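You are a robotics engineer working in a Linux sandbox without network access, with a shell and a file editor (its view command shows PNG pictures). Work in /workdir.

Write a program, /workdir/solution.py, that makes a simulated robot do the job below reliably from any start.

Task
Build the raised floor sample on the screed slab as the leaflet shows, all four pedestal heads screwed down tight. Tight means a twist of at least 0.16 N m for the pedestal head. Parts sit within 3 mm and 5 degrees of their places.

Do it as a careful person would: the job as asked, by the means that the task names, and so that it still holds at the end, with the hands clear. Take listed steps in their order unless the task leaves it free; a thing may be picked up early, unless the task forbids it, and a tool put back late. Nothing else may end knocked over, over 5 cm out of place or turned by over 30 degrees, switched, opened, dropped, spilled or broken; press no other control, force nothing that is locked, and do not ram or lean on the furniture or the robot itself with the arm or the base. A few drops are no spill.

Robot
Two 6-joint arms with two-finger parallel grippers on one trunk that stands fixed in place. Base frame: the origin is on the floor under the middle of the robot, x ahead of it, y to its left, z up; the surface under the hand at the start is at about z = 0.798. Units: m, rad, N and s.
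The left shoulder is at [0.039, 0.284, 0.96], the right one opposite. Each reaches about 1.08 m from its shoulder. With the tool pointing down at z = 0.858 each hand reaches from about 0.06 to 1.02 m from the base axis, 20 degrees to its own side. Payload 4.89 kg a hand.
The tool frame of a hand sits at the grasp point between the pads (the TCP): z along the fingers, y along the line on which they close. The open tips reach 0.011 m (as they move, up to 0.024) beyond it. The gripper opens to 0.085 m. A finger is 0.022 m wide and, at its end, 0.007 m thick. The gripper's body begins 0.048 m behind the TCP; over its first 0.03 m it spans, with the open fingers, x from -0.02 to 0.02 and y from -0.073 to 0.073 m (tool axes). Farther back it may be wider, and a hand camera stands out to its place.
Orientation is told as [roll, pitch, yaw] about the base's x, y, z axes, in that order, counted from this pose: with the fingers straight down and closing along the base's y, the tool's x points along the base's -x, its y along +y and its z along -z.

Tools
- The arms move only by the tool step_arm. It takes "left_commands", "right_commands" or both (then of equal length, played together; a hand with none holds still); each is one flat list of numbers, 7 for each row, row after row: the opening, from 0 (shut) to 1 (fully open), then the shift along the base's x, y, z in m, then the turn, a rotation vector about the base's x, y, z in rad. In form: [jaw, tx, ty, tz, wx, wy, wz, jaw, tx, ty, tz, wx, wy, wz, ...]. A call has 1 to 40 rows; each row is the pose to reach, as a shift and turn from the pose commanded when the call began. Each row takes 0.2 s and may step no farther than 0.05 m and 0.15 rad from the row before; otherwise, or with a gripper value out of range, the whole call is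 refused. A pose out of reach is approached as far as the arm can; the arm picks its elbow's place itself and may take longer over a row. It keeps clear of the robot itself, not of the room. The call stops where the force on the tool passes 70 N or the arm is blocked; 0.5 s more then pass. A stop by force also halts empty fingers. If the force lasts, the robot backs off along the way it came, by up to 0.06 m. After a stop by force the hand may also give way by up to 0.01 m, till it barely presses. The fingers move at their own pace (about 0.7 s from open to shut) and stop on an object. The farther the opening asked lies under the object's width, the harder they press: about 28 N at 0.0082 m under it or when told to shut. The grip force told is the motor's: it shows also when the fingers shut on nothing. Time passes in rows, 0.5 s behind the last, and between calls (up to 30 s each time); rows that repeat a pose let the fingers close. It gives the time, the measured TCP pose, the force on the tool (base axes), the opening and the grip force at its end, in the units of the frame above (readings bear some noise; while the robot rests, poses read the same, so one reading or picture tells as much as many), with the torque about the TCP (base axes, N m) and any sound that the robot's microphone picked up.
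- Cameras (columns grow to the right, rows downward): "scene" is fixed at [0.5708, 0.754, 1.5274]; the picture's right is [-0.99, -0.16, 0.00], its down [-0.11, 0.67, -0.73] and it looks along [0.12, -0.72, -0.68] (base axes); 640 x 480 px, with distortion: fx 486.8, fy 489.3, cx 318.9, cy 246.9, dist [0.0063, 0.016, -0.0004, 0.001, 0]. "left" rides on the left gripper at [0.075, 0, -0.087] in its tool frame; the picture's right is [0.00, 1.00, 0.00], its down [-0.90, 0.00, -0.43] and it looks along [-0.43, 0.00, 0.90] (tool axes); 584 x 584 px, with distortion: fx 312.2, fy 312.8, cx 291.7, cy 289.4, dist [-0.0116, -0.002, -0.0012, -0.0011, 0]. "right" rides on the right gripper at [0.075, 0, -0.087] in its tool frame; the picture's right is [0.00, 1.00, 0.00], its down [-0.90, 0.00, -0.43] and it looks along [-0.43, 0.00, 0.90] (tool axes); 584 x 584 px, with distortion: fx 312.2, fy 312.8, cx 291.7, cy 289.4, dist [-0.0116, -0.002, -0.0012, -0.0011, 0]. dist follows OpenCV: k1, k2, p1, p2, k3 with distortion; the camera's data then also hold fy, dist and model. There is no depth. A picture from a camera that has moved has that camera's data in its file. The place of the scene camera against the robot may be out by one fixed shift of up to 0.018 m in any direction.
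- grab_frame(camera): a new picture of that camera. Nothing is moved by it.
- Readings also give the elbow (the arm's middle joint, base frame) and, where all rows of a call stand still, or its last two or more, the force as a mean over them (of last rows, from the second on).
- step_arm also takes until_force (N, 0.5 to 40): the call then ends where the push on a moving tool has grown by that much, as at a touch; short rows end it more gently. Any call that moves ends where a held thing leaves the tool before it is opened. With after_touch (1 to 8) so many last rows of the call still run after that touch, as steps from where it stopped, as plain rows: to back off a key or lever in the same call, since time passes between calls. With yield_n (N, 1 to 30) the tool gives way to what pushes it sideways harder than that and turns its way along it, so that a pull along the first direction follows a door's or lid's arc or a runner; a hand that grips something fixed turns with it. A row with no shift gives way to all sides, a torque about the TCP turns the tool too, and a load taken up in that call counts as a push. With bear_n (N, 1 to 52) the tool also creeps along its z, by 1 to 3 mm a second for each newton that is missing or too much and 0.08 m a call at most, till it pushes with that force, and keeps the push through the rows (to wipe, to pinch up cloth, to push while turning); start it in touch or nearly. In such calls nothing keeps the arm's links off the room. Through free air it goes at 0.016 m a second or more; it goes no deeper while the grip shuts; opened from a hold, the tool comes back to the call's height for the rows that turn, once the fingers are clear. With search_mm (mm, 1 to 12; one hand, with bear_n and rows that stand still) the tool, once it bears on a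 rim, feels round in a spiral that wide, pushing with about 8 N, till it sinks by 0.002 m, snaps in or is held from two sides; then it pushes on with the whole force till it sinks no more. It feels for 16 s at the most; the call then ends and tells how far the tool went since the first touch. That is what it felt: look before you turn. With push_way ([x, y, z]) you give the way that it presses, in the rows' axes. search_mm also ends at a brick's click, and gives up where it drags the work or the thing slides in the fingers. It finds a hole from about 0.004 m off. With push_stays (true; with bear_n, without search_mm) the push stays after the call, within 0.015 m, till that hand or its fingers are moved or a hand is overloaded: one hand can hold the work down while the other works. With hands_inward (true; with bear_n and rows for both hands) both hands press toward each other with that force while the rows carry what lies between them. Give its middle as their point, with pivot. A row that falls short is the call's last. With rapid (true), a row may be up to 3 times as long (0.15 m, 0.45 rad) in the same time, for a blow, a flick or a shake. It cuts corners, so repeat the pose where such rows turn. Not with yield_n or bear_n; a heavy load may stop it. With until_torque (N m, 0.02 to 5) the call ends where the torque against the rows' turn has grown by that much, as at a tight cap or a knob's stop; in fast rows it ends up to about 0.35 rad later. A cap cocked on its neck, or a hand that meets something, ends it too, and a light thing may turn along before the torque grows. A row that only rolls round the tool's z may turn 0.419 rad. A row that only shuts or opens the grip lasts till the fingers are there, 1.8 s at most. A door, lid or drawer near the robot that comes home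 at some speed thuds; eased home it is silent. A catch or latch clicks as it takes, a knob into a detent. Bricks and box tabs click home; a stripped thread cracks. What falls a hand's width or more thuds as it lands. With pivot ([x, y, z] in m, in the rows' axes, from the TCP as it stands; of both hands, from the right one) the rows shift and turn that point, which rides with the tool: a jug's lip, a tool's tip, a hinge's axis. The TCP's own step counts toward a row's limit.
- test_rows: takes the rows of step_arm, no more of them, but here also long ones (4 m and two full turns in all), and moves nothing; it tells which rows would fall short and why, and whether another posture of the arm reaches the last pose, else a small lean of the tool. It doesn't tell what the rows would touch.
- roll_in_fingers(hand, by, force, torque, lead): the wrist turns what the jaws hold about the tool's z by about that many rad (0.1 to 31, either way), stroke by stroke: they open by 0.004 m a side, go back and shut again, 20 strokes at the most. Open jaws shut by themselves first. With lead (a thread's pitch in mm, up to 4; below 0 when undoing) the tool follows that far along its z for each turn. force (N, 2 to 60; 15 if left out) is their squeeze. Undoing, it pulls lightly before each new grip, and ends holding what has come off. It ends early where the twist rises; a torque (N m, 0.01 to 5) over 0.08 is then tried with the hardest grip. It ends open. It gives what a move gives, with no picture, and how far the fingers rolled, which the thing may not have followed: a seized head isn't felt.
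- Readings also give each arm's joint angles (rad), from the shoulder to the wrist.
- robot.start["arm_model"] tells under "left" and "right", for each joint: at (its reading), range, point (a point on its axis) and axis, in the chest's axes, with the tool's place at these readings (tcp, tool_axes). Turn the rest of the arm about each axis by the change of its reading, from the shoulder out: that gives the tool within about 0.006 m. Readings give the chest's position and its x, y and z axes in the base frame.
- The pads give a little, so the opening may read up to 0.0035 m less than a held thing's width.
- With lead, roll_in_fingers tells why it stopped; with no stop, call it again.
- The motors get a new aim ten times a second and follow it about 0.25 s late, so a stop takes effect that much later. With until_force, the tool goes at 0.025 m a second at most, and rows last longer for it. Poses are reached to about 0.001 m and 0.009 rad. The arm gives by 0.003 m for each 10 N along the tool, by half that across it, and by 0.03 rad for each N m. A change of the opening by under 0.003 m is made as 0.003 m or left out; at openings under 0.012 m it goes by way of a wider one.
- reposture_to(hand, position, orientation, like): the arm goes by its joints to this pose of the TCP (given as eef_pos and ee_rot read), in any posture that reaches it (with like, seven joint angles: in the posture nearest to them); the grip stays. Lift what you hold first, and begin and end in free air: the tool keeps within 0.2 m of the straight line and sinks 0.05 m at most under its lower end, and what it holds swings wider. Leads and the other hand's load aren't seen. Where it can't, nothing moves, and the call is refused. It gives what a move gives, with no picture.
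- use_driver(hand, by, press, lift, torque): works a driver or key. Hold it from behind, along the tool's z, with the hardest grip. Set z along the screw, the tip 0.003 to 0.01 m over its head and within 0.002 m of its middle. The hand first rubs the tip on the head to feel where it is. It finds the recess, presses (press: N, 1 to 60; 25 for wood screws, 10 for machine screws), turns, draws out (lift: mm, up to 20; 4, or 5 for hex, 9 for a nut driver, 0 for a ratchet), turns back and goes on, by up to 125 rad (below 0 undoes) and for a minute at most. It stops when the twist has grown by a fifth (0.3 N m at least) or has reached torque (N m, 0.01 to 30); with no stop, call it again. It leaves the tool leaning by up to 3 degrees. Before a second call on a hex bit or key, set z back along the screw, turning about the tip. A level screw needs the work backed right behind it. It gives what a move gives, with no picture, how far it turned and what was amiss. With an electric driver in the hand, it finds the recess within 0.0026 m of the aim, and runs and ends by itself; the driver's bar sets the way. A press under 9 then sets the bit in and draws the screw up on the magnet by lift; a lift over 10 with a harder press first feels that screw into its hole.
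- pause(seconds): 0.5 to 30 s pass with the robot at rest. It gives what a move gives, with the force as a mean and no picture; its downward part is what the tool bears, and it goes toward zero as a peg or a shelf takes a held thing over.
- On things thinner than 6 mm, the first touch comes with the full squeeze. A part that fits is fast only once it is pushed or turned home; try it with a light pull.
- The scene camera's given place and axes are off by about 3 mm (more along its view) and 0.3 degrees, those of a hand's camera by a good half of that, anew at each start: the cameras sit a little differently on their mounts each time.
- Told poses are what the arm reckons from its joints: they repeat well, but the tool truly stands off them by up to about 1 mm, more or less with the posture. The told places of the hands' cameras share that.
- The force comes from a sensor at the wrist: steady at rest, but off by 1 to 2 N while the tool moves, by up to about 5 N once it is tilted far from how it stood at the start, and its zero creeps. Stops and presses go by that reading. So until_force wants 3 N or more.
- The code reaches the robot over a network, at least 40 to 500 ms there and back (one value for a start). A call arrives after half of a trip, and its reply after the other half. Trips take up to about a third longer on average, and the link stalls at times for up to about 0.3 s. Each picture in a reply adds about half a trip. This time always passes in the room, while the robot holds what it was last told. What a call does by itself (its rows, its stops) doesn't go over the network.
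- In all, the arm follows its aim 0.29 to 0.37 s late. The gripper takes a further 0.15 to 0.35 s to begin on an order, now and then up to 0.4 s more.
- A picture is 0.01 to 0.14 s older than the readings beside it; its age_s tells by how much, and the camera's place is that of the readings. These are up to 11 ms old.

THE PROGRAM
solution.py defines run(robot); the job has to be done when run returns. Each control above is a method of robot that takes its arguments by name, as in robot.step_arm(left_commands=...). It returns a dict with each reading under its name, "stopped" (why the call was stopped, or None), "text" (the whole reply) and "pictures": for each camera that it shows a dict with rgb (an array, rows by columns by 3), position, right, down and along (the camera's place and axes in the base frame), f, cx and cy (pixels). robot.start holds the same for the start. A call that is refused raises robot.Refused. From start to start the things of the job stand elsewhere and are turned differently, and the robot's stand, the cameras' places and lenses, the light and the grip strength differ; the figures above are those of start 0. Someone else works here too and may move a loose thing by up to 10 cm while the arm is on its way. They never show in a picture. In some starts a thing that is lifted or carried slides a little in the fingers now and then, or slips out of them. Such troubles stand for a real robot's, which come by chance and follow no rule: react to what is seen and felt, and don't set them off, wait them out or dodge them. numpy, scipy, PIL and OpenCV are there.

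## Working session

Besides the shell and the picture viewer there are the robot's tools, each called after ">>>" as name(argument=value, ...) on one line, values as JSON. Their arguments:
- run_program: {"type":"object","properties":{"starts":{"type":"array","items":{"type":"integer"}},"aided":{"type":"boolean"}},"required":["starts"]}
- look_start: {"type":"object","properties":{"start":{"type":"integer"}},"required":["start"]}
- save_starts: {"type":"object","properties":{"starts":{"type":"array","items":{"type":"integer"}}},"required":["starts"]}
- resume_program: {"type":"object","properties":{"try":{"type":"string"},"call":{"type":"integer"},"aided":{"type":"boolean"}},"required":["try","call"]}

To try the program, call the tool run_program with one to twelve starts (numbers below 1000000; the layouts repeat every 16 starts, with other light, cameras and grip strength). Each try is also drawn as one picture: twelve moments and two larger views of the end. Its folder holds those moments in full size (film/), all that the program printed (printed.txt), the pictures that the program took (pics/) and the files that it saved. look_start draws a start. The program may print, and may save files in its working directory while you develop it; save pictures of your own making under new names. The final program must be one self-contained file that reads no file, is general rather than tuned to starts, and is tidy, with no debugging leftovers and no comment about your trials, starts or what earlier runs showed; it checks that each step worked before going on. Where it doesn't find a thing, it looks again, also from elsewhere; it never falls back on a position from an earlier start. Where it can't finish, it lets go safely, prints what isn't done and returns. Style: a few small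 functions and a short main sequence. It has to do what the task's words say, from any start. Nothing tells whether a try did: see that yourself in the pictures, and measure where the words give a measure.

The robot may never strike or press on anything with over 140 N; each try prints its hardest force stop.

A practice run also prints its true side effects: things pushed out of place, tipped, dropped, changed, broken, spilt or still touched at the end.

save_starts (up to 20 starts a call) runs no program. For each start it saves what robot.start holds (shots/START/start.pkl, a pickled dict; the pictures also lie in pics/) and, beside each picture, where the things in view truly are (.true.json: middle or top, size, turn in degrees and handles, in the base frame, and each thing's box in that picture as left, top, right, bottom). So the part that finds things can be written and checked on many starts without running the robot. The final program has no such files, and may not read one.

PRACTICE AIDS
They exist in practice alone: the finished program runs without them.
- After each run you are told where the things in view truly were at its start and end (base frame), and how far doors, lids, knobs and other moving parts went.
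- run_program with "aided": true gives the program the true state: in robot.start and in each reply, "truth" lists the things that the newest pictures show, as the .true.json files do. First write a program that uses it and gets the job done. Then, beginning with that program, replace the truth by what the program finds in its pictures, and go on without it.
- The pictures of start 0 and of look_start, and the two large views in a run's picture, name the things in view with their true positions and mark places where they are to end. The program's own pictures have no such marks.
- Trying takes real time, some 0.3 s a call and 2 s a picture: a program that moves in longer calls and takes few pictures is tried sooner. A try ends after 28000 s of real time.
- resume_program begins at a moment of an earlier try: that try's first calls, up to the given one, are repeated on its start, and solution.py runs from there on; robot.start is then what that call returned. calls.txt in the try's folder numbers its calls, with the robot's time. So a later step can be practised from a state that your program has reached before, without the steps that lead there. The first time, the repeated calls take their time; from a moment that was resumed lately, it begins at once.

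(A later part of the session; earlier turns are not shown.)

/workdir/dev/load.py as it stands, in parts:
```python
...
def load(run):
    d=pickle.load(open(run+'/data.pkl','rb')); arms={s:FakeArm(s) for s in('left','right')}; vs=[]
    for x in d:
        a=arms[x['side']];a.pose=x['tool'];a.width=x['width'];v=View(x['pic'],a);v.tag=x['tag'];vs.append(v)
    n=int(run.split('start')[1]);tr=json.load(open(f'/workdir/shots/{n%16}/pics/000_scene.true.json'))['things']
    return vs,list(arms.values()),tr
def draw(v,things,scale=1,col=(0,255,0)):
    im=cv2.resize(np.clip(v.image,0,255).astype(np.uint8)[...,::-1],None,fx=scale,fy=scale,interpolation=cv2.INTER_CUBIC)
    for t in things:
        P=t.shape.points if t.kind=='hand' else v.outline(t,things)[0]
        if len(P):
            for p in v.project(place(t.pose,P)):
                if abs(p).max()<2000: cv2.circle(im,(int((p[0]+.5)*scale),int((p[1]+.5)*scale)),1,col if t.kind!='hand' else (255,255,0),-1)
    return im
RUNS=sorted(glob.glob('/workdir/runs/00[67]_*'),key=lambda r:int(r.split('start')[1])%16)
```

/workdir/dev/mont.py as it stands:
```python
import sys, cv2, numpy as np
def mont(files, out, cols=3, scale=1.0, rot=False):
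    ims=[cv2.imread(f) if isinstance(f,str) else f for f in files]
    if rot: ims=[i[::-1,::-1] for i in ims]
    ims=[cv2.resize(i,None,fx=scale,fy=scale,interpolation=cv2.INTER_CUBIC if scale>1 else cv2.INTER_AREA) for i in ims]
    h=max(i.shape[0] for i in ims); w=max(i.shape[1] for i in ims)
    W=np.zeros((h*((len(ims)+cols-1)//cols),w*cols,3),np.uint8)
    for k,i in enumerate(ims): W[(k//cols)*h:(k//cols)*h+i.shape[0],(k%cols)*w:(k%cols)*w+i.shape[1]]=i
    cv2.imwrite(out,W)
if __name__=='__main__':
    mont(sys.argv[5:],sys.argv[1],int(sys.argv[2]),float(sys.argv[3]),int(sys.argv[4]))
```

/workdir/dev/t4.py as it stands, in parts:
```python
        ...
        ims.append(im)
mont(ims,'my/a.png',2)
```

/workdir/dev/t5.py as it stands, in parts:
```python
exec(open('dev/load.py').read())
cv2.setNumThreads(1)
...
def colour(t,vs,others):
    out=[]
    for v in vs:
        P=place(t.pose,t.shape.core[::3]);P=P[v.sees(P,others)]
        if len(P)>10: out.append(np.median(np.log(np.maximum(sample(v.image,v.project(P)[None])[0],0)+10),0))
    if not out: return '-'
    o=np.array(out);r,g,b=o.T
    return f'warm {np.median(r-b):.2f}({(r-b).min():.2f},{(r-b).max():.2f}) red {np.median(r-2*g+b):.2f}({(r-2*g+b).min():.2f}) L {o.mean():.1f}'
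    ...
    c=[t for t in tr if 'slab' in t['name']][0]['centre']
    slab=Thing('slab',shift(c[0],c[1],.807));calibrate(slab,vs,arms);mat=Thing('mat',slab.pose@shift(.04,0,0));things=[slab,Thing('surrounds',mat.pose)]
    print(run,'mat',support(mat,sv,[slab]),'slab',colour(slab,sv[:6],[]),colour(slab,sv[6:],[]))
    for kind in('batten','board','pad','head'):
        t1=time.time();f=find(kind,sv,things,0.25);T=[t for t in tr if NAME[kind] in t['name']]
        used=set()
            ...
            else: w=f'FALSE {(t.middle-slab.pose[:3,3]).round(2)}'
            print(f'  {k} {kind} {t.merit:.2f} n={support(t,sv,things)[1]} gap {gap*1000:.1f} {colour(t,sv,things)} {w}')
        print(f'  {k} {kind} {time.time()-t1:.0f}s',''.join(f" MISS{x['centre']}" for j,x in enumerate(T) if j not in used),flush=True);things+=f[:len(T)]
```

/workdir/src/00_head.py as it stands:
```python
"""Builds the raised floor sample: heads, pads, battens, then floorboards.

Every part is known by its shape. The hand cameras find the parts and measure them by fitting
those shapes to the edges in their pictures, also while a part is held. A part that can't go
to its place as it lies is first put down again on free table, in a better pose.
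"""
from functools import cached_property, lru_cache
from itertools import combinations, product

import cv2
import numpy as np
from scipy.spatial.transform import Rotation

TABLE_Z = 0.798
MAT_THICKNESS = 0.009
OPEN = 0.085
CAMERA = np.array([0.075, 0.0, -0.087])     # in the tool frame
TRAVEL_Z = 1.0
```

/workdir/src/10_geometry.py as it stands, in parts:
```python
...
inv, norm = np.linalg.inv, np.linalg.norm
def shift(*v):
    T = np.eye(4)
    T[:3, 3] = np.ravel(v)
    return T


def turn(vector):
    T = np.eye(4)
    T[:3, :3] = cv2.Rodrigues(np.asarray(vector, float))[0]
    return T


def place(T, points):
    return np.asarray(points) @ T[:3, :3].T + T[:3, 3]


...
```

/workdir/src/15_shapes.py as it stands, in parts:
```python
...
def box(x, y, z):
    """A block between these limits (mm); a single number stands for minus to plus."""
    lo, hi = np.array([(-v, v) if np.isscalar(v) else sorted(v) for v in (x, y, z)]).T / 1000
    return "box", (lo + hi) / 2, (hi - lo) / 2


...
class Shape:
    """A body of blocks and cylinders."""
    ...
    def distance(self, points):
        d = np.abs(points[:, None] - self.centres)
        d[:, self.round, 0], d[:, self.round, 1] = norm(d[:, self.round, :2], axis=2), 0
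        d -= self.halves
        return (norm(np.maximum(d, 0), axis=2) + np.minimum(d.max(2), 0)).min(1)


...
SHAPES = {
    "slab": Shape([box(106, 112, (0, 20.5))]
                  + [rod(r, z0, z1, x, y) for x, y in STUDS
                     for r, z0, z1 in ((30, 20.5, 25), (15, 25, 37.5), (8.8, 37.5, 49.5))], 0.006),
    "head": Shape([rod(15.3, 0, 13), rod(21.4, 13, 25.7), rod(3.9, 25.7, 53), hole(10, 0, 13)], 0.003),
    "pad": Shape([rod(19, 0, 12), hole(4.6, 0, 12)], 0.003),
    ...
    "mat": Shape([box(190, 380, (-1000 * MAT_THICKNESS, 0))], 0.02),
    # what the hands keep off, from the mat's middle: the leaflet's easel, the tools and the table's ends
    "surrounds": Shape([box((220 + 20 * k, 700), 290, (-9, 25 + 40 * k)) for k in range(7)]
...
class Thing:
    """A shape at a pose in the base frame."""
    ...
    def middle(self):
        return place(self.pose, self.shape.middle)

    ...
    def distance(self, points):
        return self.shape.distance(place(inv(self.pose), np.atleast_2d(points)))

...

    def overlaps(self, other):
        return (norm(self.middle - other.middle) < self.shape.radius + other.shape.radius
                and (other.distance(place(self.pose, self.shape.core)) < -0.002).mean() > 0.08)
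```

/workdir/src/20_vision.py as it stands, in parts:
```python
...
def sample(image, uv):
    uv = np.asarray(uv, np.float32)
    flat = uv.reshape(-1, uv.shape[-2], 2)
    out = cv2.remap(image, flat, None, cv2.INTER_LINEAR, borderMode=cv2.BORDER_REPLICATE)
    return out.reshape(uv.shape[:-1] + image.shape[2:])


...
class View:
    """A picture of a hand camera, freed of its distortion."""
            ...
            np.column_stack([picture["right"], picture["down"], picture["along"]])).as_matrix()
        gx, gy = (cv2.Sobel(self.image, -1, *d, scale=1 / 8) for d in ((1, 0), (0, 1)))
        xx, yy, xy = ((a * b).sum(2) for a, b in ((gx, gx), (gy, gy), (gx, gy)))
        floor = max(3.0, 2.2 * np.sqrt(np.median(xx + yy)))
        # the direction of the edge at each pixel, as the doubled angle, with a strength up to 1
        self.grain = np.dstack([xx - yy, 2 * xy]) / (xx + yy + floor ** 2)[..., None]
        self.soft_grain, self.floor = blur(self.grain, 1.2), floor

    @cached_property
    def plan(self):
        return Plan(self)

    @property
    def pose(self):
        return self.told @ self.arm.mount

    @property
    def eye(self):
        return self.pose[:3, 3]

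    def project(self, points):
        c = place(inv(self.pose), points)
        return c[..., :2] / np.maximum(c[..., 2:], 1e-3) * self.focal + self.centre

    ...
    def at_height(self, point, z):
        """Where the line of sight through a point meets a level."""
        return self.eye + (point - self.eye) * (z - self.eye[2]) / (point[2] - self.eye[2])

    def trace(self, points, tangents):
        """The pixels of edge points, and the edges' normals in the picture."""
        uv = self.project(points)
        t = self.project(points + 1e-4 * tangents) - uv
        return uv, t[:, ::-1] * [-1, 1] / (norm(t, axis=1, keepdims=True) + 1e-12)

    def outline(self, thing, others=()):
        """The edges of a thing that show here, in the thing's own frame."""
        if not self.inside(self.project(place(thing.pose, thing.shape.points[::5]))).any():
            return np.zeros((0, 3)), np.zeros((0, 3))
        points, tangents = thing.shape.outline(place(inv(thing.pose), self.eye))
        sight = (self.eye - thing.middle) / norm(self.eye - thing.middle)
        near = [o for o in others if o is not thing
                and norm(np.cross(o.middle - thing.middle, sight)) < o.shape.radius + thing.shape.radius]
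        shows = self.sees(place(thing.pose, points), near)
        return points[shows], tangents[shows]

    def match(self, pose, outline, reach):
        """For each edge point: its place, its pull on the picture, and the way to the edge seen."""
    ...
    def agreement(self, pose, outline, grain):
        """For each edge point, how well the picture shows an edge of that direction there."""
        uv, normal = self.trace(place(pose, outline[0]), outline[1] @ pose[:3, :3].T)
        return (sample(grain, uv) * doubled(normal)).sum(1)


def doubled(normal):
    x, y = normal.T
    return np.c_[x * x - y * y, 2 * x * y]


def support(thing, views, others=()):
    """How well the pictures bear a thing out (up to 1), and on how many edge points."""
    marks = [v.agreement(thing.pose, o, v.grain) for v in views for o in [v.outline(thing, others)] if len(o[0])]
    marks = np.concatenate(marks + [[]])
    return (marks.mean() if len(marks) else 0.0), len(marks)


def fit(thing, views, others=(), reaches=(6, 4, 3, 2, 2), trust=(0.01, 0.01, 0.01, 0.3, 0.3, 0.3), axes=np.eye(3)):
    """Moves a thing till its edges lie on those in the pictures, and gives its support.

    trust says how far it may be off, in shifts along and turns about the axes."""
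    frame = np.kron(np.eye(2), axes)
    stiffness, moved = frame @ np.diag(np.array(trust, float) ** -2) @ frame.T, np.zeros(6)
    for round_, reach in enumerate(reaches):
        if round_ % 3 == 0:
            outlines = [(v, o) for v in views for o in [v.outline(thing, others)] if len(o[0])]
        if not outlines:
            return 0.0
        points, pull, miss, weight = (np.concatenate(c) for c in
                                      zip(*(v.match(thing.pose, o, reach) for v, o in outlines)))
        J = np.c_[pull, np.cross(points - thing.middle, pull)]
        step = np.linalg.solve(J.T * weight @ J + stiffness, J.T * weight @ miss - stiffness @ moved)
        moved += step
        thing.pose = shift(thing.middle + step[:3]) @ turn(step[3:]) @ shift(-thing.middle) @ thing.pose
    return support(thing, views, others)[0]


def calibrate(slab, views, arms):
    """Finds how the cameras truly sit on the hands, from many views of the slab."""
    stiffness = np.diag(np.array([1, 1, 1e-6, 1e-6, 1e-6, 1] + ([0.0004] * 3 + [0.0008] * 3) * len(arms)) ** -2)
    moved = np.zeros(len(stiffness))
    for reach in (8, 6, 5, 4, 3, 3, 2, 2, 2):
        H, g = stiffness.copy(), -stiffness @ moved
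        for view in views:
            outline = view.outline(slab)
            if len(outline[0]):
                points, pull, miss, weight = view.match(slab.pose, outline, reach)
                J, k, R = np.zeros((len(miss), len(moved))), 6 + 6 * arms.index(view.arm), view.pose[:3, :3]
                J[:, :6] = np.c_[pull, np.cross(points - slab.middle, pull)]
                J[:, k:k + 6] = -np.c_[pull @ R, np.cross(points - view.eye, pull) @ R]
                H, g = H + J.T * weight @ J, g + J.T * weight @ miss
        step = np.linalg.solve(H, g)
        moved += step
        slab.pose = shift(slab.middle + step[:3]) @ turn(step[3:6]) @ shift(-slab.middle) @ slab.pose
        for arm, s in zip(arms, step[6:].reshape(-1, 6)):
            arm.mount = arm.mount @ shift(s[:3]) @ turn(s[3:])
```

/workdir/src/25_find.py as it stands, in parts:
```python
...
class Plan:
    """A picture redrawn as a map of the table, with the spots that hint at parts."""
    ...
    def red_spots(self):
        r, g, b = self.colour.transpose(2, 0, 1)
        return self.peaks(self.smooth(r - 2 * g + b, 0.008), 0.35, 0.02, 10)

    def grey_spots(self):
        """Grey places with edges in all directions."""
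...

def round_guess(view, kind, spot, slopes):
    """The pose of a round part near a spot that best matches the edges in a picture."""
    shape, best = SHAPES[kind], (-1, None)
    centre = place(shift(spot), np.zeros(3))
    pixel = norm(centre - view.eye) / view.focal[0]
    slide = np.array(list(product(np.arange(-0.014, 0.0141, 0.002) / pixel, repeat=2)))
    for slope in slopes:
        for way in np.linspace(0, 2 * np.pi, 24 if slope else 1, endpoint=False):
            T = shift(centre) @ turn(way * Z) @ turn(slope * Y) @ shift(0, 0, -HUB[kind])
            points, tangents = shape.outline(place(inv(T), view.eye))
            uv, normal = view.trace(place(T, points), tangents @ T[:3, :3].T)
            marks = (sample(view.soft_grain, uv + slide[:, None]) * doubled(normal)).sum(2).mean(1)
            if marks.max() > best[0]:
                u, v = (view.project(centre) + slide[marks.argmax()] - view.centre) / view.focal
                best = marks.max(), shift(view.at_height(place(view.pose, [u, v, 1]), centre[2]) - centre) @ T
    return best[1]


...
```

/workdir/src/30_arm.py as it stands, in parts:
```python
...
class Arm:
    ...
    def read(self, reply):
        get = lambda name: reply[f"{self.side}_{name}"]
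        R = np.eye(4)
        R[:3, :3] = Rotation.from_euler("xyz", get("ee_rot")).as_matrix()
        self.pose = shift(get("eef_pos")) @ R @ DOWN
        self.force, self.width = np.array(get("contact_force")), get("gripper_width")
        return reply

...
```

```bash
cd /workdir && cat my/o1 my/o2 | grep -E "(head|pad).*(ok|MISS)" | sed -e 's/ red [^ ]* / /' -e 's/^  //' | sort -k2,2 -k3,3n | awk '$2=="head" || $3<0.75' | cut -c1-100; cat my/o1 my/o2 | grep -E "MISS|pad.*FALSE"; cat my/o1 my/o2 | grep -E "(board|batten).*ok" | sort -k3,3n | head -8;  cat my/o1 my/o2 | grep -E "(board|batten).*ok" | grep -vE " -?[01]deg"
```

```text
1 head 0.27 n=531 gap -2.5 warm 0.05(0.03,0.11) L 4.7 ok 7.9mm -28deg
1 head 0.31 n=754 gap -3.7 warm 0.03(0.00,0.14) L 4.7 ok 9.7mm 25deg
4 head 0.31 n=521 gap -3.9 warm -0.06(-0.06,0.04) L 5.1 ok 7.8mm 10deg
5 head 0.36 n=826 gap -1.6 warm 0.12(0.08,0.22) L 4.8 ok 3.2mm -1deg
9 head 0.37 n=649 gap -3.4 warm 0.09(0.06,0.16) L 4.8 ok 5.7mm 1deg
5 head 0.39 n=631 gap 4.0 warm 0.10(0.06,0.16) L 4.9 ok 6.3mm 1deg
11 head 0.40 n=828 gap 3.2 warm 0.13(0.11,0.19) L 5.2 ok 4.0mm -3deg
12 head 0.40 n=395 gap -1.6 warm 0.07(0.04,0.20) L 4.6 ok 3.7mm -0deg
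12 head 0.42 n=897 gap -1.5 warm 0.12(0.07,0.21) L 4.7 ok 2.1mm -1deg
5 head 0.42 n=382 gap -2.8 warm 0.17(0.05,0.29) L 4.8 ok 4.1mm 0deg
13 head 0.44 n=621 gap -1.6 warm 0.11(-0.04,0.12) L 4.6 ok 3.7mm -1deg
6 head 0.45 n=597 gap 2.7 warm 0.13(0.10,0.19) L 4.8 ok 4.3mm -1deg
9 head 0.47 n=636 gap -1.7 warm 0.11(0.11,0.11) L 5.0 ok 3.1mm -1deg
9 head 0.48 n=897 gap -1.3 warm 0.12(0.03,0.13) L 4.8 ok 2.4mm -2deg
0 head 0.50 n=474 gap -0.1 warm 0.12(0.09,0.18) L 5.1 ok 0.9mm 1deg
2 head 0.50 n=470 gap 0.3 warm 0.14(0.11,0.16) L 5.1 ok 1.1mm -1deg
0 head 0.51 n=750 gap -0.2 warm 0.10(0.04,0.23) L 5.0 ok 1.0mm -2deg
3 head 0.51 n=999 gap -2.3 warm 0.05(-0.03,0.10) L 4.9 ok 3.4mm 0deg
8 head 0.51 n=764 gap -0.7 warm 0.18(0.13,0.20) L 4.8 ok 1.7mm -1deg
0 head 0.52 n=755 gap -0.2 warm 0.21(0.09,0.23) L 4.8 ok 1.0mm -1deg
14 head 0.52 n=658 gap -0.7 warm 0.02(-0.02,0.14) L 4.7 ok 1.5mm 0deg
4 head 0.52 n=676 gap -0.0 warm -0.02(-0.09,0.00) L 4.9 ok 0.5mm -1deg
13 head 0.53 n=646 gap -0.0 warm 0.03(-0.01,0.17) L 4.7 ok 1.8mm 1deg
14 head 0.53 n=301 gap -0.2 warm 0.06(0.05,0.08) L 4.9 ok 1.8mm -1deg
7 head 0.53 n=607 gap 0.2 warm 0.14(0.09,0.17) L 5.0 ok 1.2mm -0deg
1 head 0.54 n=561 gap -0.3 warm 0.04(-0.00,0.11) L 4.8 ok 1.9mm -1deg
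11 head 0.54 n=577 gap 0.8 warm 0.08(0.07,0.23) L 5.0 ok 1.4mm -0deg
6 head 0.54 n=487 gap 0.5 warm 0.10(0.09,0.23) L 4.9 ok 0.5mm -0deg
12 head 0.55 n=1000 gap 0.1 warm 0.09(0.07,0.20) L 4.7 ok 1.1mm -1deg
15 head 0.55 n=715 gap 3.4 warm 0.08(0.01,0.11) L 4.9 ok 5.1mm -0deg
2 head 0.55 n=660 gap 0.8 warm 0.14(0.10,0.20) L 5.0 ok 0.6mm 0deg
11 head 0.56 n=586 gap -1.2 warm 0.13(0.09,0.24) L 5.0 ok 1.9mm -1deg
11 head 0.56 n=673 gap -0.5 warm 0.17(0.16,0.19) L 5.1 ok 1.4mm 0deg
7 head 0.56 n=682 gap -0.2 warm 0.11(0.08,0.12) L 5.1 ok 1.5mm 1deg
9 head 0.56 n=660 gap -0.7 warm 0.11(0.09,0.13) L 4.7 ok 2.3mm -0deg
2 head 0.57 n=672 gap 0.6 warm 0.13(0.10,0.15) L 5.1 ok 1.8mm -1deg
4 head 0.57 n=922 gap -0.1 warm -0.03(-0.07,0.04) L 5.0 ok 1.2mm -1deg
0 head 0.59 n=613 gap -0.2 warm 0.14(0.08,0.25) L 5.1 ok 0.8mm -1deg
12 head 0.59 n=638 gap -0.3 warm 0.07(0.07,0.08) L 5.0 ok 1.2mm 1deg
14 head 0.59 n=679 gap 0.7 warm 0.02(0.01,0.04) L 4.9 ok 1.2mm 0deg
3 head 0.59 n=972 gap -0.8 warm 0.07(-0.01,0.15) L 4.9 ok 1.9mm -2deg
8 head 0.59 n=777 gap -0.5 warm 0.16(0.13,0.21) L 4.9 ok 1.2mm 1deg
10 head 0.60 n=938 gap -0.2 warm 0.12(0.03,0.19) L 4.8 ok 1.8mm -1deg
15 head 0.60 n=1040 gap -1.3 warm 0.03(0.02,0.12) L 5.0 ok 2.2mm 1deg
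4 head 0.60 n=318 gap 0.1 warm -0.03(-0.06,0.01) L 5.0 ok 1.1mm -1deg
1 head 0.61 n=554 gap -0.3 warm 0.03(0.02,0.08) L 4.9 ok 1.6mm -0deg
8 head 0.61 n=600 gap -0.1 warm 0.07(0.05,0.12) L 5.1 ok 0.7mm 1deg
10 head 0.62 n=546 gap 0.2 warm 0.07(0.06,0.14) L 4.8 ok 1.7mm -3deg
14 head 0.62 n=821 gap 0.0 warm 0.07(0.04,0.17) L 4.7 ok 0.8mm -1deg
15 head 0.62 n=518 gap -0.4 warm 0.00(0.00,0.02) L 5.2 ok 2.0mm 1deg
2 head 0.62 n=833 gap 0.1 warm 0.14(0.10,0.20) L 5.1 ok 0.6mm -1deg
5 head 0.62 n=974 gap 0.1 warm 0.15(0.06,0.25) L 4.8 ok 1.6mm -0deg
8 head 0.62 n=908 gap 0.1 warm 0.17(0.07,0.26) L 4.9 ok 0.4mm -1deg
15 head 0.64 n=542 gap -0.4 warm 0.01(0.00,0.02) L 5.1 ok 2.0mm 1deg
3 head 0.64 n=621 gap -0.4 warm -0.00(-0.01,0.02) L 5.2 ok 1.6mm 1deg
7 head 0.64 n=367 gap -0.1 warm 0.26(0.20,0.27) L 4.6 ok 0.8mm 1deg
13 head 0.65 n=652 gap 0.0 warm -0.00(-0.00,0.10) L 4.8 ok 0.9mm -2deg
10 head 0.67 n=609 gap -0.3 warm 0.05(0.03,0.19) L 4.8 ok 0.8mm -1deg
10 head 0.68 n=394 gap 0.6 warm 0.08(0.05,0.11) L 4.8 ok 1.1mm -1deg
13 head 0.69 n=585 gap 0.6 warm 0.07(-0.01,0.11) L 4.7 ok 0.8mm -0deg
3 head 0.70 n=356 gap 1.1 warm 0.04(0.00,0.07) L 5.0 ok 1.2mm -0deg
6 head 0.70 n=388 gap -0.5 warm 0.18(0.10,0.27) L 4.7 ok 1.1mm -0deg
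6 head 0.70 n=590 gap -0.1 warm 0.14(0.09,0.15) L 5.0 ok 1.8mm -1deg
7 head 0.70 n=648 gap 0.4 warm 0.15(0.09,0.20) L 5.0 ok 1.1mm -1deg
10 pad 0.42 n=556 gap -4.5 warm 1.11(0.74,1.16) L 4.4 ok 8.4mm 24deg
7 pad 0.51 n=521 gap -4.5 warm 1.14(0.87,1.15) L 4.5 ok 5.2mm 19deg
8 pad 0.60 n=195 gap -4.5 warm 1.11(1.09,1.12) L 4.7 ok 6.6mm 32deg
2 pad 0.70 n=303 gap 0.1 warm 1.26(1.23,1.27) L 4.3 ok 1.9mm 0deg
14 pad 0.74 n=440 gap 0.3 warm 1.12(1.10,1.14) L 4.2 ok 0.9mm 1deg
6 pad 0.74 n=423 gap 0.2 warm 1.23(1.21,1.26) L 4.2 ok 1.7mm -0deg
8 pad 0.74 n=402 gap -4.5 warm 1.14(1.12,1.17) L 4.6 ok 1.8mm 26deg
  5 board 0.26 n=928 gap -6.2 warm 0.68(0.59,0.94) red -0.07(-0.17) L 4.9 ok 16.2mm 2deg
  13 board 0.32 n=698 gap -7.5 warm 0.74(0.52,0.85) red 0.04(-0.12) L 4.2 ok 16.3mm 2deg
  14 board 0.47 n=651 gap 4.6 warm 0.94(0.76,0.98) red -0.06(-0.07) L 4.6 ok 10.2mm 4deg
  14 board 0.54 n=664 gap -4.5 warm 0.93(0.77,0.99) red -0.05(-0.09) L 4.6 ok 4.5mm 0deg
  11 batten 0.67 n=1704 gap -1.4 warm 0.61(0.52,0.73) red -0.17(-0.18) L 5.0 ok 1.6mm 1deg
  11 batten 0.68 n=1612 gap -1.2 warm 0.59(0.52,0.66) red -0.17(-0.18) L 5.1 ok 1.9mm 1deg
  9 batten 0.68 n=1431 gap -1.4 warm 0.56(0.52,0.70) red -0.15(-0.16) L 4.9 ok 2.0mm 1deg
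  0 batten 0.69 n=1547 gap -1.0 warm 0.57(0.41,0.62) red -0.14(-0.15) L 5.2 ok 1.0mm 0deg
  0 batten 0.71 n=1550 gap -1.0 warm 0.57(0.39,0.63) red -0.13(-0.14) L 5.1 ok 0.8mm 3deg
  2 board 0.91 n=780 gap -1.1 warm 0.87(0.43,0.96) red -0.10(-0.16) L 4.9 ok 1.6mm 2deg
  5 board 0.89 n=390 gap -1.2 warm 0.77(0.59,0.95) red -0.09(-0.15) L 4.9 ok 1.8mm 4deg
  5 board 0.26 n=928 gap -6.2 warm 0.68(0.59,0.94) red -0.07(-0.17) L 4.9 ok 16.2mm 2deg
  8 board 0.91 n=265 gap -2.4 warm 0.70(0.46,0.94) red -0.01(-0.08) L 5.0 ok 1.6mm 4deg
  9 board 0.87 n=650 gap -0.8 warm 0.97(0.49,1.02) red -0.05(-0.08) L 4.7 ok 0.7mm 2deg
  10 board 0.83 n=677 gap -0.4 warm 0.92(0.85,0.94) red -0.10(-0.11) L 4.6 ok 1.8mm -3deg
  11 board 0.88 n=682 gap -1.8 warm 0.94(0.56,1.07) red -0.10(-0.18) L 5.1 ok 1.2mm 2deg
  13 board 0.32 n=698 gap -7.5 warm 0.74(0.52,0.85) red 0.04(-0.12) L 4.2 ok 16.3mm 2deg
  14 board 0.47 n=651 gap 4.6 warm 0.94(0.76,0.98) red -0.06(-0.07) L 4.6 ok 10.2mm 4deg
  15 board 0.90 n=781 gap -1.4 warm 0.82(0.69,0.91) red -0.06(-0.10) L 4.9 ok 1.6mm 2deg
```

```bash
cd /workdir && python - <<'EOF'
p='/workdir/src/15_shapes.py';s=open(p).read()
s=s.replace('''    # what the hands keep off''','''    "ground": Shape([box(190, 380, (-100, 0)), box(900, 900, (-100, -1000 * MAT_THICKNESS))], 0.3),
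    # what the hands keep off''')
s=s.replace('''    def overlaps(self, other):
        return (norm(self.middle - other.middle) < self.shape.radius + other.shape.radius
                and (other''','''    def nears(self, other):
        return other is not self and other.distance(self.middle)[0] < self.shape.radius + 0.005

    def overlaps(self, other):
        return (self.nears(other)
                and (other''')
s=s.replace('''(self.nears(other)
                and (other.distance(place(self.pose, self.shape.core)) < -0.002).mean() > 0.08)''','''self.nears(other) and (other.distance(place(self.pose, self.shape.core)) < -0.002).mean() > 0.08''')
open(p,'w').write(s)

p='/workdir/src/20_vision.py';s=open(p).read()
a=s.index('def fit(');b=s.index('def calibrate(')
s=s[:a]+'''def contacts(thing, others):
    """Like View.match, for the points where a thing should touch what it lies on."""
    near = [o for o in others if o.kind != "surrounds" and thing.nears(o)]
    gap_at = lambda points: np.min([o.distance(points) for o in near] + [np.ones(len(points))], axis=0)
    points = thing.skin
    gap = gap_at(points)
    touch = gap < max(gap.min(), 0) + 0.0007
    points, gap = points[touch], gap[touch]
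    pull = np.column_stack([gap_at(points + 1e-4 * e) - gap for e in (X, Y, Z)]) / 1e-4
    return points, pull, -gap, (gap < 0.012) / 0.0001 ** 2 / len(gap)


FREE = (0.01, 0.01, 0.01, 0.3, 0.3, 0.3)
LEVEL = (0.01, 0.01, 0.0003, 1e-5, 1e-5, 0.05)


def fit(thing, views, others=(), reaches=(6, 4, 3, 2, 2), trust=FREE, axes=np.eye(3), lying=False):
    """Moves a thing till its edges lie on those in the pictures, and gives its support.

    trust says how far it may be off, in shifts along and turns about the axes."""
    frame = np.kron(np.eye(2), axes)
    stiffness, moved = frame @ np.diag(np.array(trust, float) ** -2) @ frame.T, np.zeros(6)
    for round_, reach in enumerate(reaches):
        if round_ % 3 == 0:
            outlines = [(v, o) for v in views for o in [v.outline(thing, others)] if len(o[0])]
        if not outlines:
            return 0.0
        terms = [v.match(thing.pose, o, reach) for v, o in outlines] + ([contacts(thing, others)] if lying else [])
        points, pull, miss, weight = (np.concatenate(c) for c in zip(*terms))
        J = np.c_[pull, np.cross(points - thing.middle, pull)]
        step = np.linalg.solve(J.T * weight @ J + stiffness, J.T * weight @ miss - stiffness @ moved)
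        moved += step
        thing.pose = shift(thing.middle + step[:3]) @ turn(step[3:]) @ shift(-thing.middle) @ thing.pose
    return support(thing, views, others)[0]


'''+s[b:]
s=s.replace('''        near = [o for o in others if o is not thing
                and''','''        near = [o for o in others if o is not thing and o.kind not in ("ground", "surrounds")
                and''')
open(p,'w').write(s)

p='/workdir/src/25_find.py';s=open(p).read()
a=s.index('def round_guess(')
s=s[:a]+'''def round_guess(view, kind, spot, slope):
    """The pose of a round part near a spot, at this slope, that best matches the edges in a picture."""
    shape, best = SHAPES[kind], (-1, None)
    pixel = norm(spot - view.eye) / view.focal[0]
    slide = np.array(list(product(np.arange(-0.014, 0.0141, 0.002) / pixel, repeat=2)))
    for way in np.linspace(0, 2 * np.pi, 24 if slope else 1, endpoint=False):
        T = shift(spot) @ turn(way * Z) @ turn(slope * Y) @ shift(0, 0, -HUB[kind])
        points, tangents = shape.outline(place(inv(T), view.eye))
        uv, normal = view.trace(place(T, points[::2]), tangents[::2] @ T[:3, :3].T)
        marks = (sample(view.soft_grain, uv + slide[:, None]) * doubled(normal)).sum(2).mean(1)
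        if marks.max() > best[0]:
            u, v = (view.project(spot) + slide[marks.argmax()] - view.centre) / view.focal
            best = marks.max(), shift(view.at_height(place(view.pose, [u, v, 1]), spot[2]) - spot) @ T
    return best[1]


HUB = {"head": 0.0195, "pad": 0.006}        # height of the middle of the rim
LEAST_SUPPORT = {"slab": 0.35, "head": 0.4, "pad": 0.45, "batten": 0.45, "board": 0.55}


def guesses(kind, plan, others):
    if kind not in HUB:
        return {"slab": slab_guesses, "board": board_guesses, "batten": batten_guesses}[kind](plan)
    spots, slopes = ((plan.red_spots(), (0, 0.4, np.pi / 2)) if kind == "pad"
                     else (plan.grey_spots(), (0, 1.1, np.pi / 2, 2.15)))
    spots = [plan.view.at_height(s, TABLE_Z + (0.013 if kind == "pad" else 0.029)) for s in spots]
    return [round_guess(plan.view, kind, s, slope) for s in spots
            if all(o.distance(s)[0] > 0 for o in others) for slope in slopes]


def laid(thing, view, others):
    """Slides a thing along the line of sight till it lies on what is under it."""
    under = [o for o in others if o.kind in ("ground", "slab")]
    for _ in range(3 * bool(under)):
        gap = min(o.distance(thing.skin).min() for o in under)
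        if abs(gap) < 0.025:
            thing.pose = shift(view.at_height(thing.middle, thing.middle[2] - gap) - thing.middle) @ thing.pose
    return thing


def find(kind, views, others):
    """The things of a kind that the pictures show besides the others, the clearest first."""
    found, least = [], LEAST_SUPPORT[kind]
    for view in views:
        ranked = []
        for pose in guesses(kind, view.plan, others + [t for m, t in found if m > least + 0.15]):
            thing = Thing(kind, pose)
            outline = view.outline(thing)
            if len(outline[0]) > 40:
                ranked.append((view.agreement(pose, outline, view.soft_grain).mean(), thing))
        for mark, thing in sorted(ranked, key=lambda r: -r[0])[:16]:
            if mark < 0.12 or any(laid(thing, view, others).overlaps(o) for o in others):
                continue
            if fit(thing, [view], others, (5, 3, 2), (0.005,) * 3 + (0.1,) * 3, lying=True) < least - 0.1:
                continue
            merit = fit(thing, views, others, lying=True)
            if merit > least-0.15 and all(m < merit for m, t in found if thing.overlaps(t)):
                found = [(m, t) for m, t in found if not thing.overlaps(t)] + [(merit, thing)]
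    for m, t in found: t.merit = m
    return [thing for _, thing in sorted(found, key=lambda r: -r[0])]


'''
s=s.replace('''            if mark < 0.12 or any(laid(thing, view, others).overlaps(o) for o in others):''','''            if mark < 0.12 or any(map(laid(thing, view, others).overlaps, others)):''')
s=s.replace("LEVEL","HEIGHT")
open(p,'w').write(s)
p='/workdir/dev/t5.py';s=open(p).read()
s=s.replace("things=[slab,Thing('surrounds',mat.pose)]","things=[slab,Thing('surrounds',mat.pose),Thing('ground',mat.pose)]").replace("find(kind,sv,things,0.25)","find(kind,sv,things)")
s=s.replace("{colour(t,sv,things)}","")
open(p,'w').write(s)
EOF
cat > dev/r5.sh <<'EOF'
export OMP_NUM_THREADS=1; (python dev/t5.py 0 1 2 3 4 5 6 7 > my/o1 2>&1 &  python dev/t5.py 8 9 10 11 12 13 14 15 > my/o2 2>&1; wait); cat my/o1 my/o2 > my/o
grep -E "MISS|Error|line" my/o
for k in batten board pad head; do echo "== $k"; grep -E "$k.*FALSE" my/o | sort -k3,3nr | head -6;  grep -E "$k.*ok" my/o | sort -k3,3n | head -8; echo worst; grep -E "$k.*ok" my/o | sort -k8,8nr | head -4;  grep -E "$k.*ok" my/o | grep -vE " -?[012]deg"; grep -E "$k [0-9]+s" my/o | awk '{printf "%s ",$3}'; echo; done
EOF
bash dev/r5.sh
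```

```text
Still running in the background as job /tmp/bash_jobs.1000/3a3dbf7f4b00 (pid 2007).dev/r5.sh: line 1:  2014 Killed                     python dev/t5.py 8 9 10 11 12 13 14 15 > my/o2 2>&1
```

```bash
cd /workdir && cat my/o1 | head -80; tail -3 my/o2; free -m; ps aux --sort=-rss | head -4
```

```text
/workdir/runs/006_start16 mat (np.float64(0.8177817388473169), 605) slab warm 0.10(0.09,0.15) red 0.01(-0.00) L 5.1 warm 0.17(0.15,0.18) red -0.01(-0.01) L 5.3
  0 batten 0.71 n=1548 gap -0.7  ok 0.7mm 2deg
  0 batten 0.69 n=1544 gap -0.5  ok 0.8mm 0deg
  0 batten 8s 
  0 board 0.90 n=1058 gap -0.4  ok 0.5mm 0deg
  0 board 0.90 n=839 gap -0.3  ok 0.6mm 0deg
  0 board 0.89 n=802 gap -0.3  ok 0.7mm 0deg
  0 board 0.89 n=783 gap -0.1  ok 0.7mm 0deg
  0 board 0.88 n=764 gap -0.8  ok 0.5mm -0deg
  0 board 2s 
  0 pad 0.91 n=373 gap -0.1  ok 1.1mm 0deg
  0 pad 0.89 n=428 gap -0.2  ok 0.7mm 0deg
  0 pad 0.85 n=565 gap -0.1  ok 1.1mm 0deg
  0 pad 0.85 n=338 gap -0.1  ok 0.8mm 0deg
  0 pad 1s 
  0 head 0.59 n=619 gap -0.2  ok 0.9mm -1deg
  0 head 0.52 n=754 gap -0.2  ok 1.0mm -1deg
  0 head 0.51 n=745 gap -0.3  ok 0.9mm -2deg
  0 head 0.51 n=469 gap -0.2  ok 0.9mm 0deg
  0 head 0.33 n=773 gap -0.7  FALSE [-0.15 -0.2   0.02]
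  0 head 0.33 n=532 gap -0.7  FALSE [0.22 0.07 0.03]
  0 head 0.28 n=593 gap -0.8  FALSE [ 0.19 -0.15  0.02]
  0 head 0.27 n=654 gap -0.7  FALSE [-0.1  -0.36  0.02]
  0 head 0.26 n=754 gap -0.8  FALSE [ 0.1  -0.36  0.02]
  0 head 16s 
/workdir/runs/007_start17 mat (np.float64(0.8256099398988864), 612) slab warm 0.07(0.06,0.08) red -0.02(-0.02) L 5.1 warm 0.07(0.06,0.07) red -0.02(-0.02) L 5.2
  1 batten 0.77 n=1625 gap -0.6  ok 1.0mm 0deg
  1 batten 0.75 n=1668 gap -0.8  ok 0.9mm 2deg
  1 batten 8s 
  1 board 0.93 n=704 gap -0.3  ok 0.7mm 0deg
  1 board 0.92 n=979 gap -0.3  ok 0.7mm 1deg
  1 board 0.92 n=1049 gap -0.3  ok 0.8mm 0deg
  1 board 0.90 n=686 gap -0.4  ok 0.8mm 1deg
  1 board 0.87 n=607 gap -0.1  ok 0.8mm 0deg
  1 board 2s 
  1 pad 0.89 n=544 gap -0.1  ok 1.2mm 0deg
  1 pad 0.87 n=479 gap -0.8  ok 1.7mm -1deg
  1 pad 0.86 n=397 gap -0.7  ok 1.0mm -1deg
  1 pad 0.82 n=454 gap -0.7  ok 2.0mm -1deg
  1 pad 1s 
  1 head 0.61 n=555 gap -0.2  ok 1.6mm 0deg
  1 head 0.58 n=715 gap -0.2  ok 1.1mm -1deg
  1 head 0.54 n=559 gap -0.3  ok 1.9mm -1deg
  1 head 0.48 n=580 gap -0.2  ok 2.1mm 1deg
  1 head 0.34 n=827 gap -0.7  FALSE [-0.15  0.13  0.02]
  1 head 0.25 n=732 gap -0.4  FALSE [-0.16  0.2   0.02]
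  1 head 15s 
/workdir/runs/007_start18 mat (np.float64(0.8336304716647749), 608) slab warm 0.15(0.15,0.19) red -0.05(-0.06) L 5.1 warm 0.19(0.19,0.19) red -0.03(-0.04) L 5.3
  2 batten 0.75 n=1320 gap -0.1  ok 1.0mm 0deg
  2 batten 0.69 n=1574 gap -0.1  ok 1.1mm 0deg
  2 batten 6s 
  2 board 0.92 n=1003 gap -0.3  ok 1.6mm 1deg
  2 board 0.92 n=771 gap -0.3  ok 1.5mm 0deg
  2 board 0.91 n=1073 gap -0.3  ok 1.5mm 0deg
  2 board 0.91 n=781 gap -0.4  ok 1.5mm 1deg
  2 board 0.90 n=736 gap -0.1  ok 1.5mm 0deg
  2 board 2s 
  2 pad 0.89 n=414 gap -0.2  ok 1.2mm 0deg
  2 pad 0.86 n=371 gap -0.0  ok 0.9mm 0deg
  2 pad 0.72 n=318 gap -0.7  ok 1.1mm -2deg
  2 pad 0.68 n=307 gap -0.6  ok 1.4mm -1deg
  2 pad 0s 
  2 head 0.60 n=838 gap -0.2  ok 0.8mm -1deg
  2 head 0.55 n=676 gap -0.1  ok 1.8mm -1deg
  2 head 0.54 n=658 gap -0.1  ok 0.7mm -1deg
  2 head 0.50 n=470 gap -0.2  ok 1.0mm -1deg
  2 head 0.33 n=707 gap -0.6  FALSE [-0.15 -0.33  0.02]
  2 head 0.30 n=748 gap -0.5  ok 15.9mm -26deg
  2 head 0.28 n=660 gap -0.7  FALSE [-0.15 -0.17  0.02]
  2 head 0.27 n=749 gap -0.2  FALSE [-0.15  0.11  0.02]
  2 head 14s 
/workdir/runs/007_start19 mat (np.float64(0.9135809622534986), 492) slab warm 0.08(0.08,0.09) red -0.03(-0.03) L 5.2 warm 0.05(0.03,0.07) red -0.03(-0.03) L 5.5
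  3 batten 0.77 n=1215 gap -0.3  ok 0.9mm 0deg
  3 batten 0.76 n=1316 gap -0.3  ok 1.0mm 0deg
  3 batten 7s 
  3 board 0.93 n=641 gap -0.1  ok 1.3mm 0deg
  3 board 0.93 n=673 gap -0.1  ok 1.1mm 0deg
  3 board 0.93 n=610 gap -0.1  ok 1.3mm 0deg
  3 board 0.93 n=498 gap -0.2  ok 1.2mm 0deg
  3 board 0.92 n=776 gap -0.1  ok 1.3mm 0deg
  14 head 0.28 n=648 gap -0.8  FALSE [-0.01 -0.37  0.02]
  14 head 0.27 n=832 gap -0.8  FALSE [0.11 0.36 0.02]
  14 head 12s 
               total        used        free      shared  buff/cache   available
Mem:            3984        2200        1846          13         122        1783
Swap:              0           0           0
USER       PID %CPU %MEM    VSZ   RSS TTY      STAT START   TIME COMMAND
root         1  0.3  0.3  65480 13348 ?        S<Ll 22:44   0:12 /process_api --firecracker-init --addr 0.0.0.0:2024 --max-ws-buffer-size 32768 --block-local-connections --log-vsock-port 5002 --control-vsock-port 5001 --listen-vsock-port 2024 --tcp-readiness-only --auth-required
```

```bash
cd /workdir && pkill -f t5.py; python - <<'EOF'
p='/workdir/src/20_vision.py';s=open(p).read()
s=s.replace('''    @cached_property
    def plan(self):
        return Plan(self)

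''','')
open(p,'w').write(s)
p='/workdir/src/25_find.py';s=open(p).read()
s=s.replace("view.plan","Plan(view)")
open(p,'w').write(s)
p='/workdir/src/00_head.py';s=open(p).read()
s=s.replace("cached_property, ","")
open(p,'w').write(s)
EOF
time bash dev/r5.sh
```

```text
== batten
  11 batten 0.67 n=1609 gap -0.5  ok 1.9mm 1deg
  11 batten 0.67 n=1697 gap -0.7  ok 1.3mm 1deg
  9 batten 0.67 n=1425 gap -0.7  ok 1.7mm 1deg
  0 batten 0.69 n=1544 gap -0.5  ok 0.8mm 0deg
  2 batten 0.69 n=1574 gap -0.1  ok 1.1mm 0deg
  7 batten 0.69 n=1341 gap -0.0  ok 0.8mm 0deg
  12 batten 0.70 n=1345 gap -0.4  ok 0.9mm 0deg
  9 batten 0.70 n=1607 gap -0.7  ok 1.7mm 1deg
worst
  11 batten 0.67 n=1609 gap -0.5  ok 1.9mm 1deg
  6 batten 0.78 n=1186 gap -0.1  ok 1.9mm 0deg
  6 batten 0.75 n=1549 gap -0.2  ok 1.8mm 0deg
  9 batten 0.67 n=1425 gap -0.7  ok 1.7mm 1deg
7s 7s 6s 7s 9s 8s 6s 5s 6s 6s 7s 7s 7s 7s 7s 7s 
== board
  14 board 0.78 n=696 gap -0.6  ok 0.7mm -3deg
  4 board 0.82 n=862 gap -0.2  ok 1.5mm 0deg
  10 board 0.83 n=679 gap -0.6  ok 1.7mm -3deg
  12 board 0.84 n=369 gap -0.0  ok 1.1mm 0deg
  7 board 0.84 n=800 gap -0.8  ok 1.0mm -2deg
  13 board 0.86 n=634 gap -0.2  ok 0.7mm 0deg
  4 board 0.86 n=807 gap -0.3  ok 1.9mm 0deg
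  5 board 0.86 n=866 gap -0.4  ok 1.2mm 0deg
worst
  4 board 0.86 n=807 gap -0.3  ok 1.9mm 0deg
  4 board 0.87 n=728 gap -0.2  ok 1.9mm 0deg
  4 board 0.90 n=792 gap -0.3  ok 1.8mm 1deg
  10 board 0.83 n=679 gap -0.6  ok 1.7mm -3deg
  10 board 0.83 n=679 gap -0.6  ok 1.7mm -3deg
  14 board 0.78 n=696 gap -0.6  ok 0.7mm -3deg
3s 2s 2s 2s 2s 2s 3s 2s 2s 2s 2s 3s 2s 3s 2s 2s 
== pad
  7 pad 0.37 n=352 gap -0.2  FALSE [-0.12 -0.39  0.01]
  2 pad 0.68 n=307 gap -0.6  ok 1.4mm -1deg
  14 pad 0.72 n=443 gap -0.4  ok 0.8mm 0deg
  2 pad 0.72 n=318 gap -0.7  ok 1.1mm -2deg
  6 pad 0.72 n=428 gap -0.7  ok 1.6mm -0deg
  12 pad 0.75 n=442 gap -0.6  ok 1.3mm -0deg
  10 pad 0.76 n=469 gap -0.4  ok 2.2mm -1deg
  7 pad 0.78 n=341 gap -0.2  ok 0.6mm 0deg
  9 pad 0.80 n=400 gap -0.1  ok 2.1mm 0deg
worst
  4 pad 0.82 n=337 gap -0.8  ok 2.7mm -1deg
  10 pad 0.76 n=469 gap -0.4  ok 2.2mm -1deg
  11 pad 0.86 n=530 gap -0.0  ok 2.2mm 0deg
  11 pad 0.87 n=584 gap -0.0  ok 2.1mm 0deg
1s 1s 1s 1s 1s 1s 1s 1s 1s 1s 1s 1s 1s 1s 1s 1s 
== head
  6 head 0.47 n=784 gap -0.8  FALSE [ 0.21 -0.16  0.02]
  6 head 0.44 n=821 gap -0.1  FALSE [ 0.25 -0.18  0.02]
  8 head 0.43 n=407 gap -0.7  FALSE [-0.12  0.19  0.02]
  6 head 0.39 n=778 gap -0.3  FALSE [0.25 0.12 0.02]
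  4 head 0.38 n=644 gap -0.5  FALSE [-0.    0.37  0.02]
  5 head 0.38 n=331 gap -0.6  FALSE [-0.15 -0.26  0.02]
  2 head 0.30 n=748 gap -0.5  ok 15.9mm -26deg
  1 head 0.48 n=580 gap -0.2  ok 2.1mm 1deg
  9 head 0.48 n=628 gap -0.6  ok 2.3mm -0deg
  2 head 0.50 n=470 gap -0.2  ok 1.0mm -1deg
  5 head 0.50 n=351 gap -0.1  ok 1.4mm 0deg
  0 head 0.51 n=469 gap -0.2  ok 0.9mm 0deg
  0 head 0.51 n=745 gap -0.3  ok 0.9mm -2deg
  9 head 0.51 n=881 gap -0.4  ok 1.4mm -1deg
worst
  2 head 0.30 n=748 gap -0.5  ok 15.9mm -26deg
  11 head 0.58 n=892 gap -0.1  ok 2.5mm -0deg
  9 head 0.56 n=650 gap -0.2  ok 2.4mm -0deg
  9 head 0.48 n=628 gap -0.6  ok 2.3mm -0deg
  2 head 0.30 n=748 gap -0.5  ok 15.9mm -26deg
14s 14s 14s 13s 13s 10s 14s 15s 10s 12s 13s 15s 12s 19s 13s 15s 
real	3m22.109s
user	6m39.409s
sys	0m1.350s
```

```bash
cd /workdir && cat > dev/t6.py <<'EOF'
exec(open('dev/load.py').read())
cv2.setNumThreads(1);ims=[]
for k in map(int,sys.argv[1:]):
    run=RUNS[k];vs,arms,tr=load(run);sv=[v for v in vs if v.tag=='survey']
    c=[t for t in tr if 'slab' in t['name']][0]['centre']
    slab=Thing('slab',shift(c[0],c[1],.807));calibrate(slab,vs,arms);mat=Thing('mat',slab.pose@shift(.04,0,0));things=[slab,Thing('surrounds',mat.pose),Thing('ground',mat.pose)]
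    for kind in('batten','board','pad'): things+=find(kind,sv,things)
    for t in find('head',sv,things)[2:6]:
        V=sorted(sv,key=lambda v:-len(v.outline(t,things)[0])/norm(v.eye-t.middle))[:2]
        for v in V:
            im=cv2.copyMakeBorder(draw(v,[t],3),200,200,200,200,0);u,w=(v.project(t.middle)*3+200).astype(int);im=im[w-150:w+150,u-150:u+150].copy();cv2.putText(im,f'{t.merit:.2f}',(5,20),0,.7,(255,0,0),2);ims.append(im)
mont(ims,'my/a.png',4)
EOF
OMP_NUM_THREADS=1 python dev/t6.py 6 8
```

```text
(no output)
```

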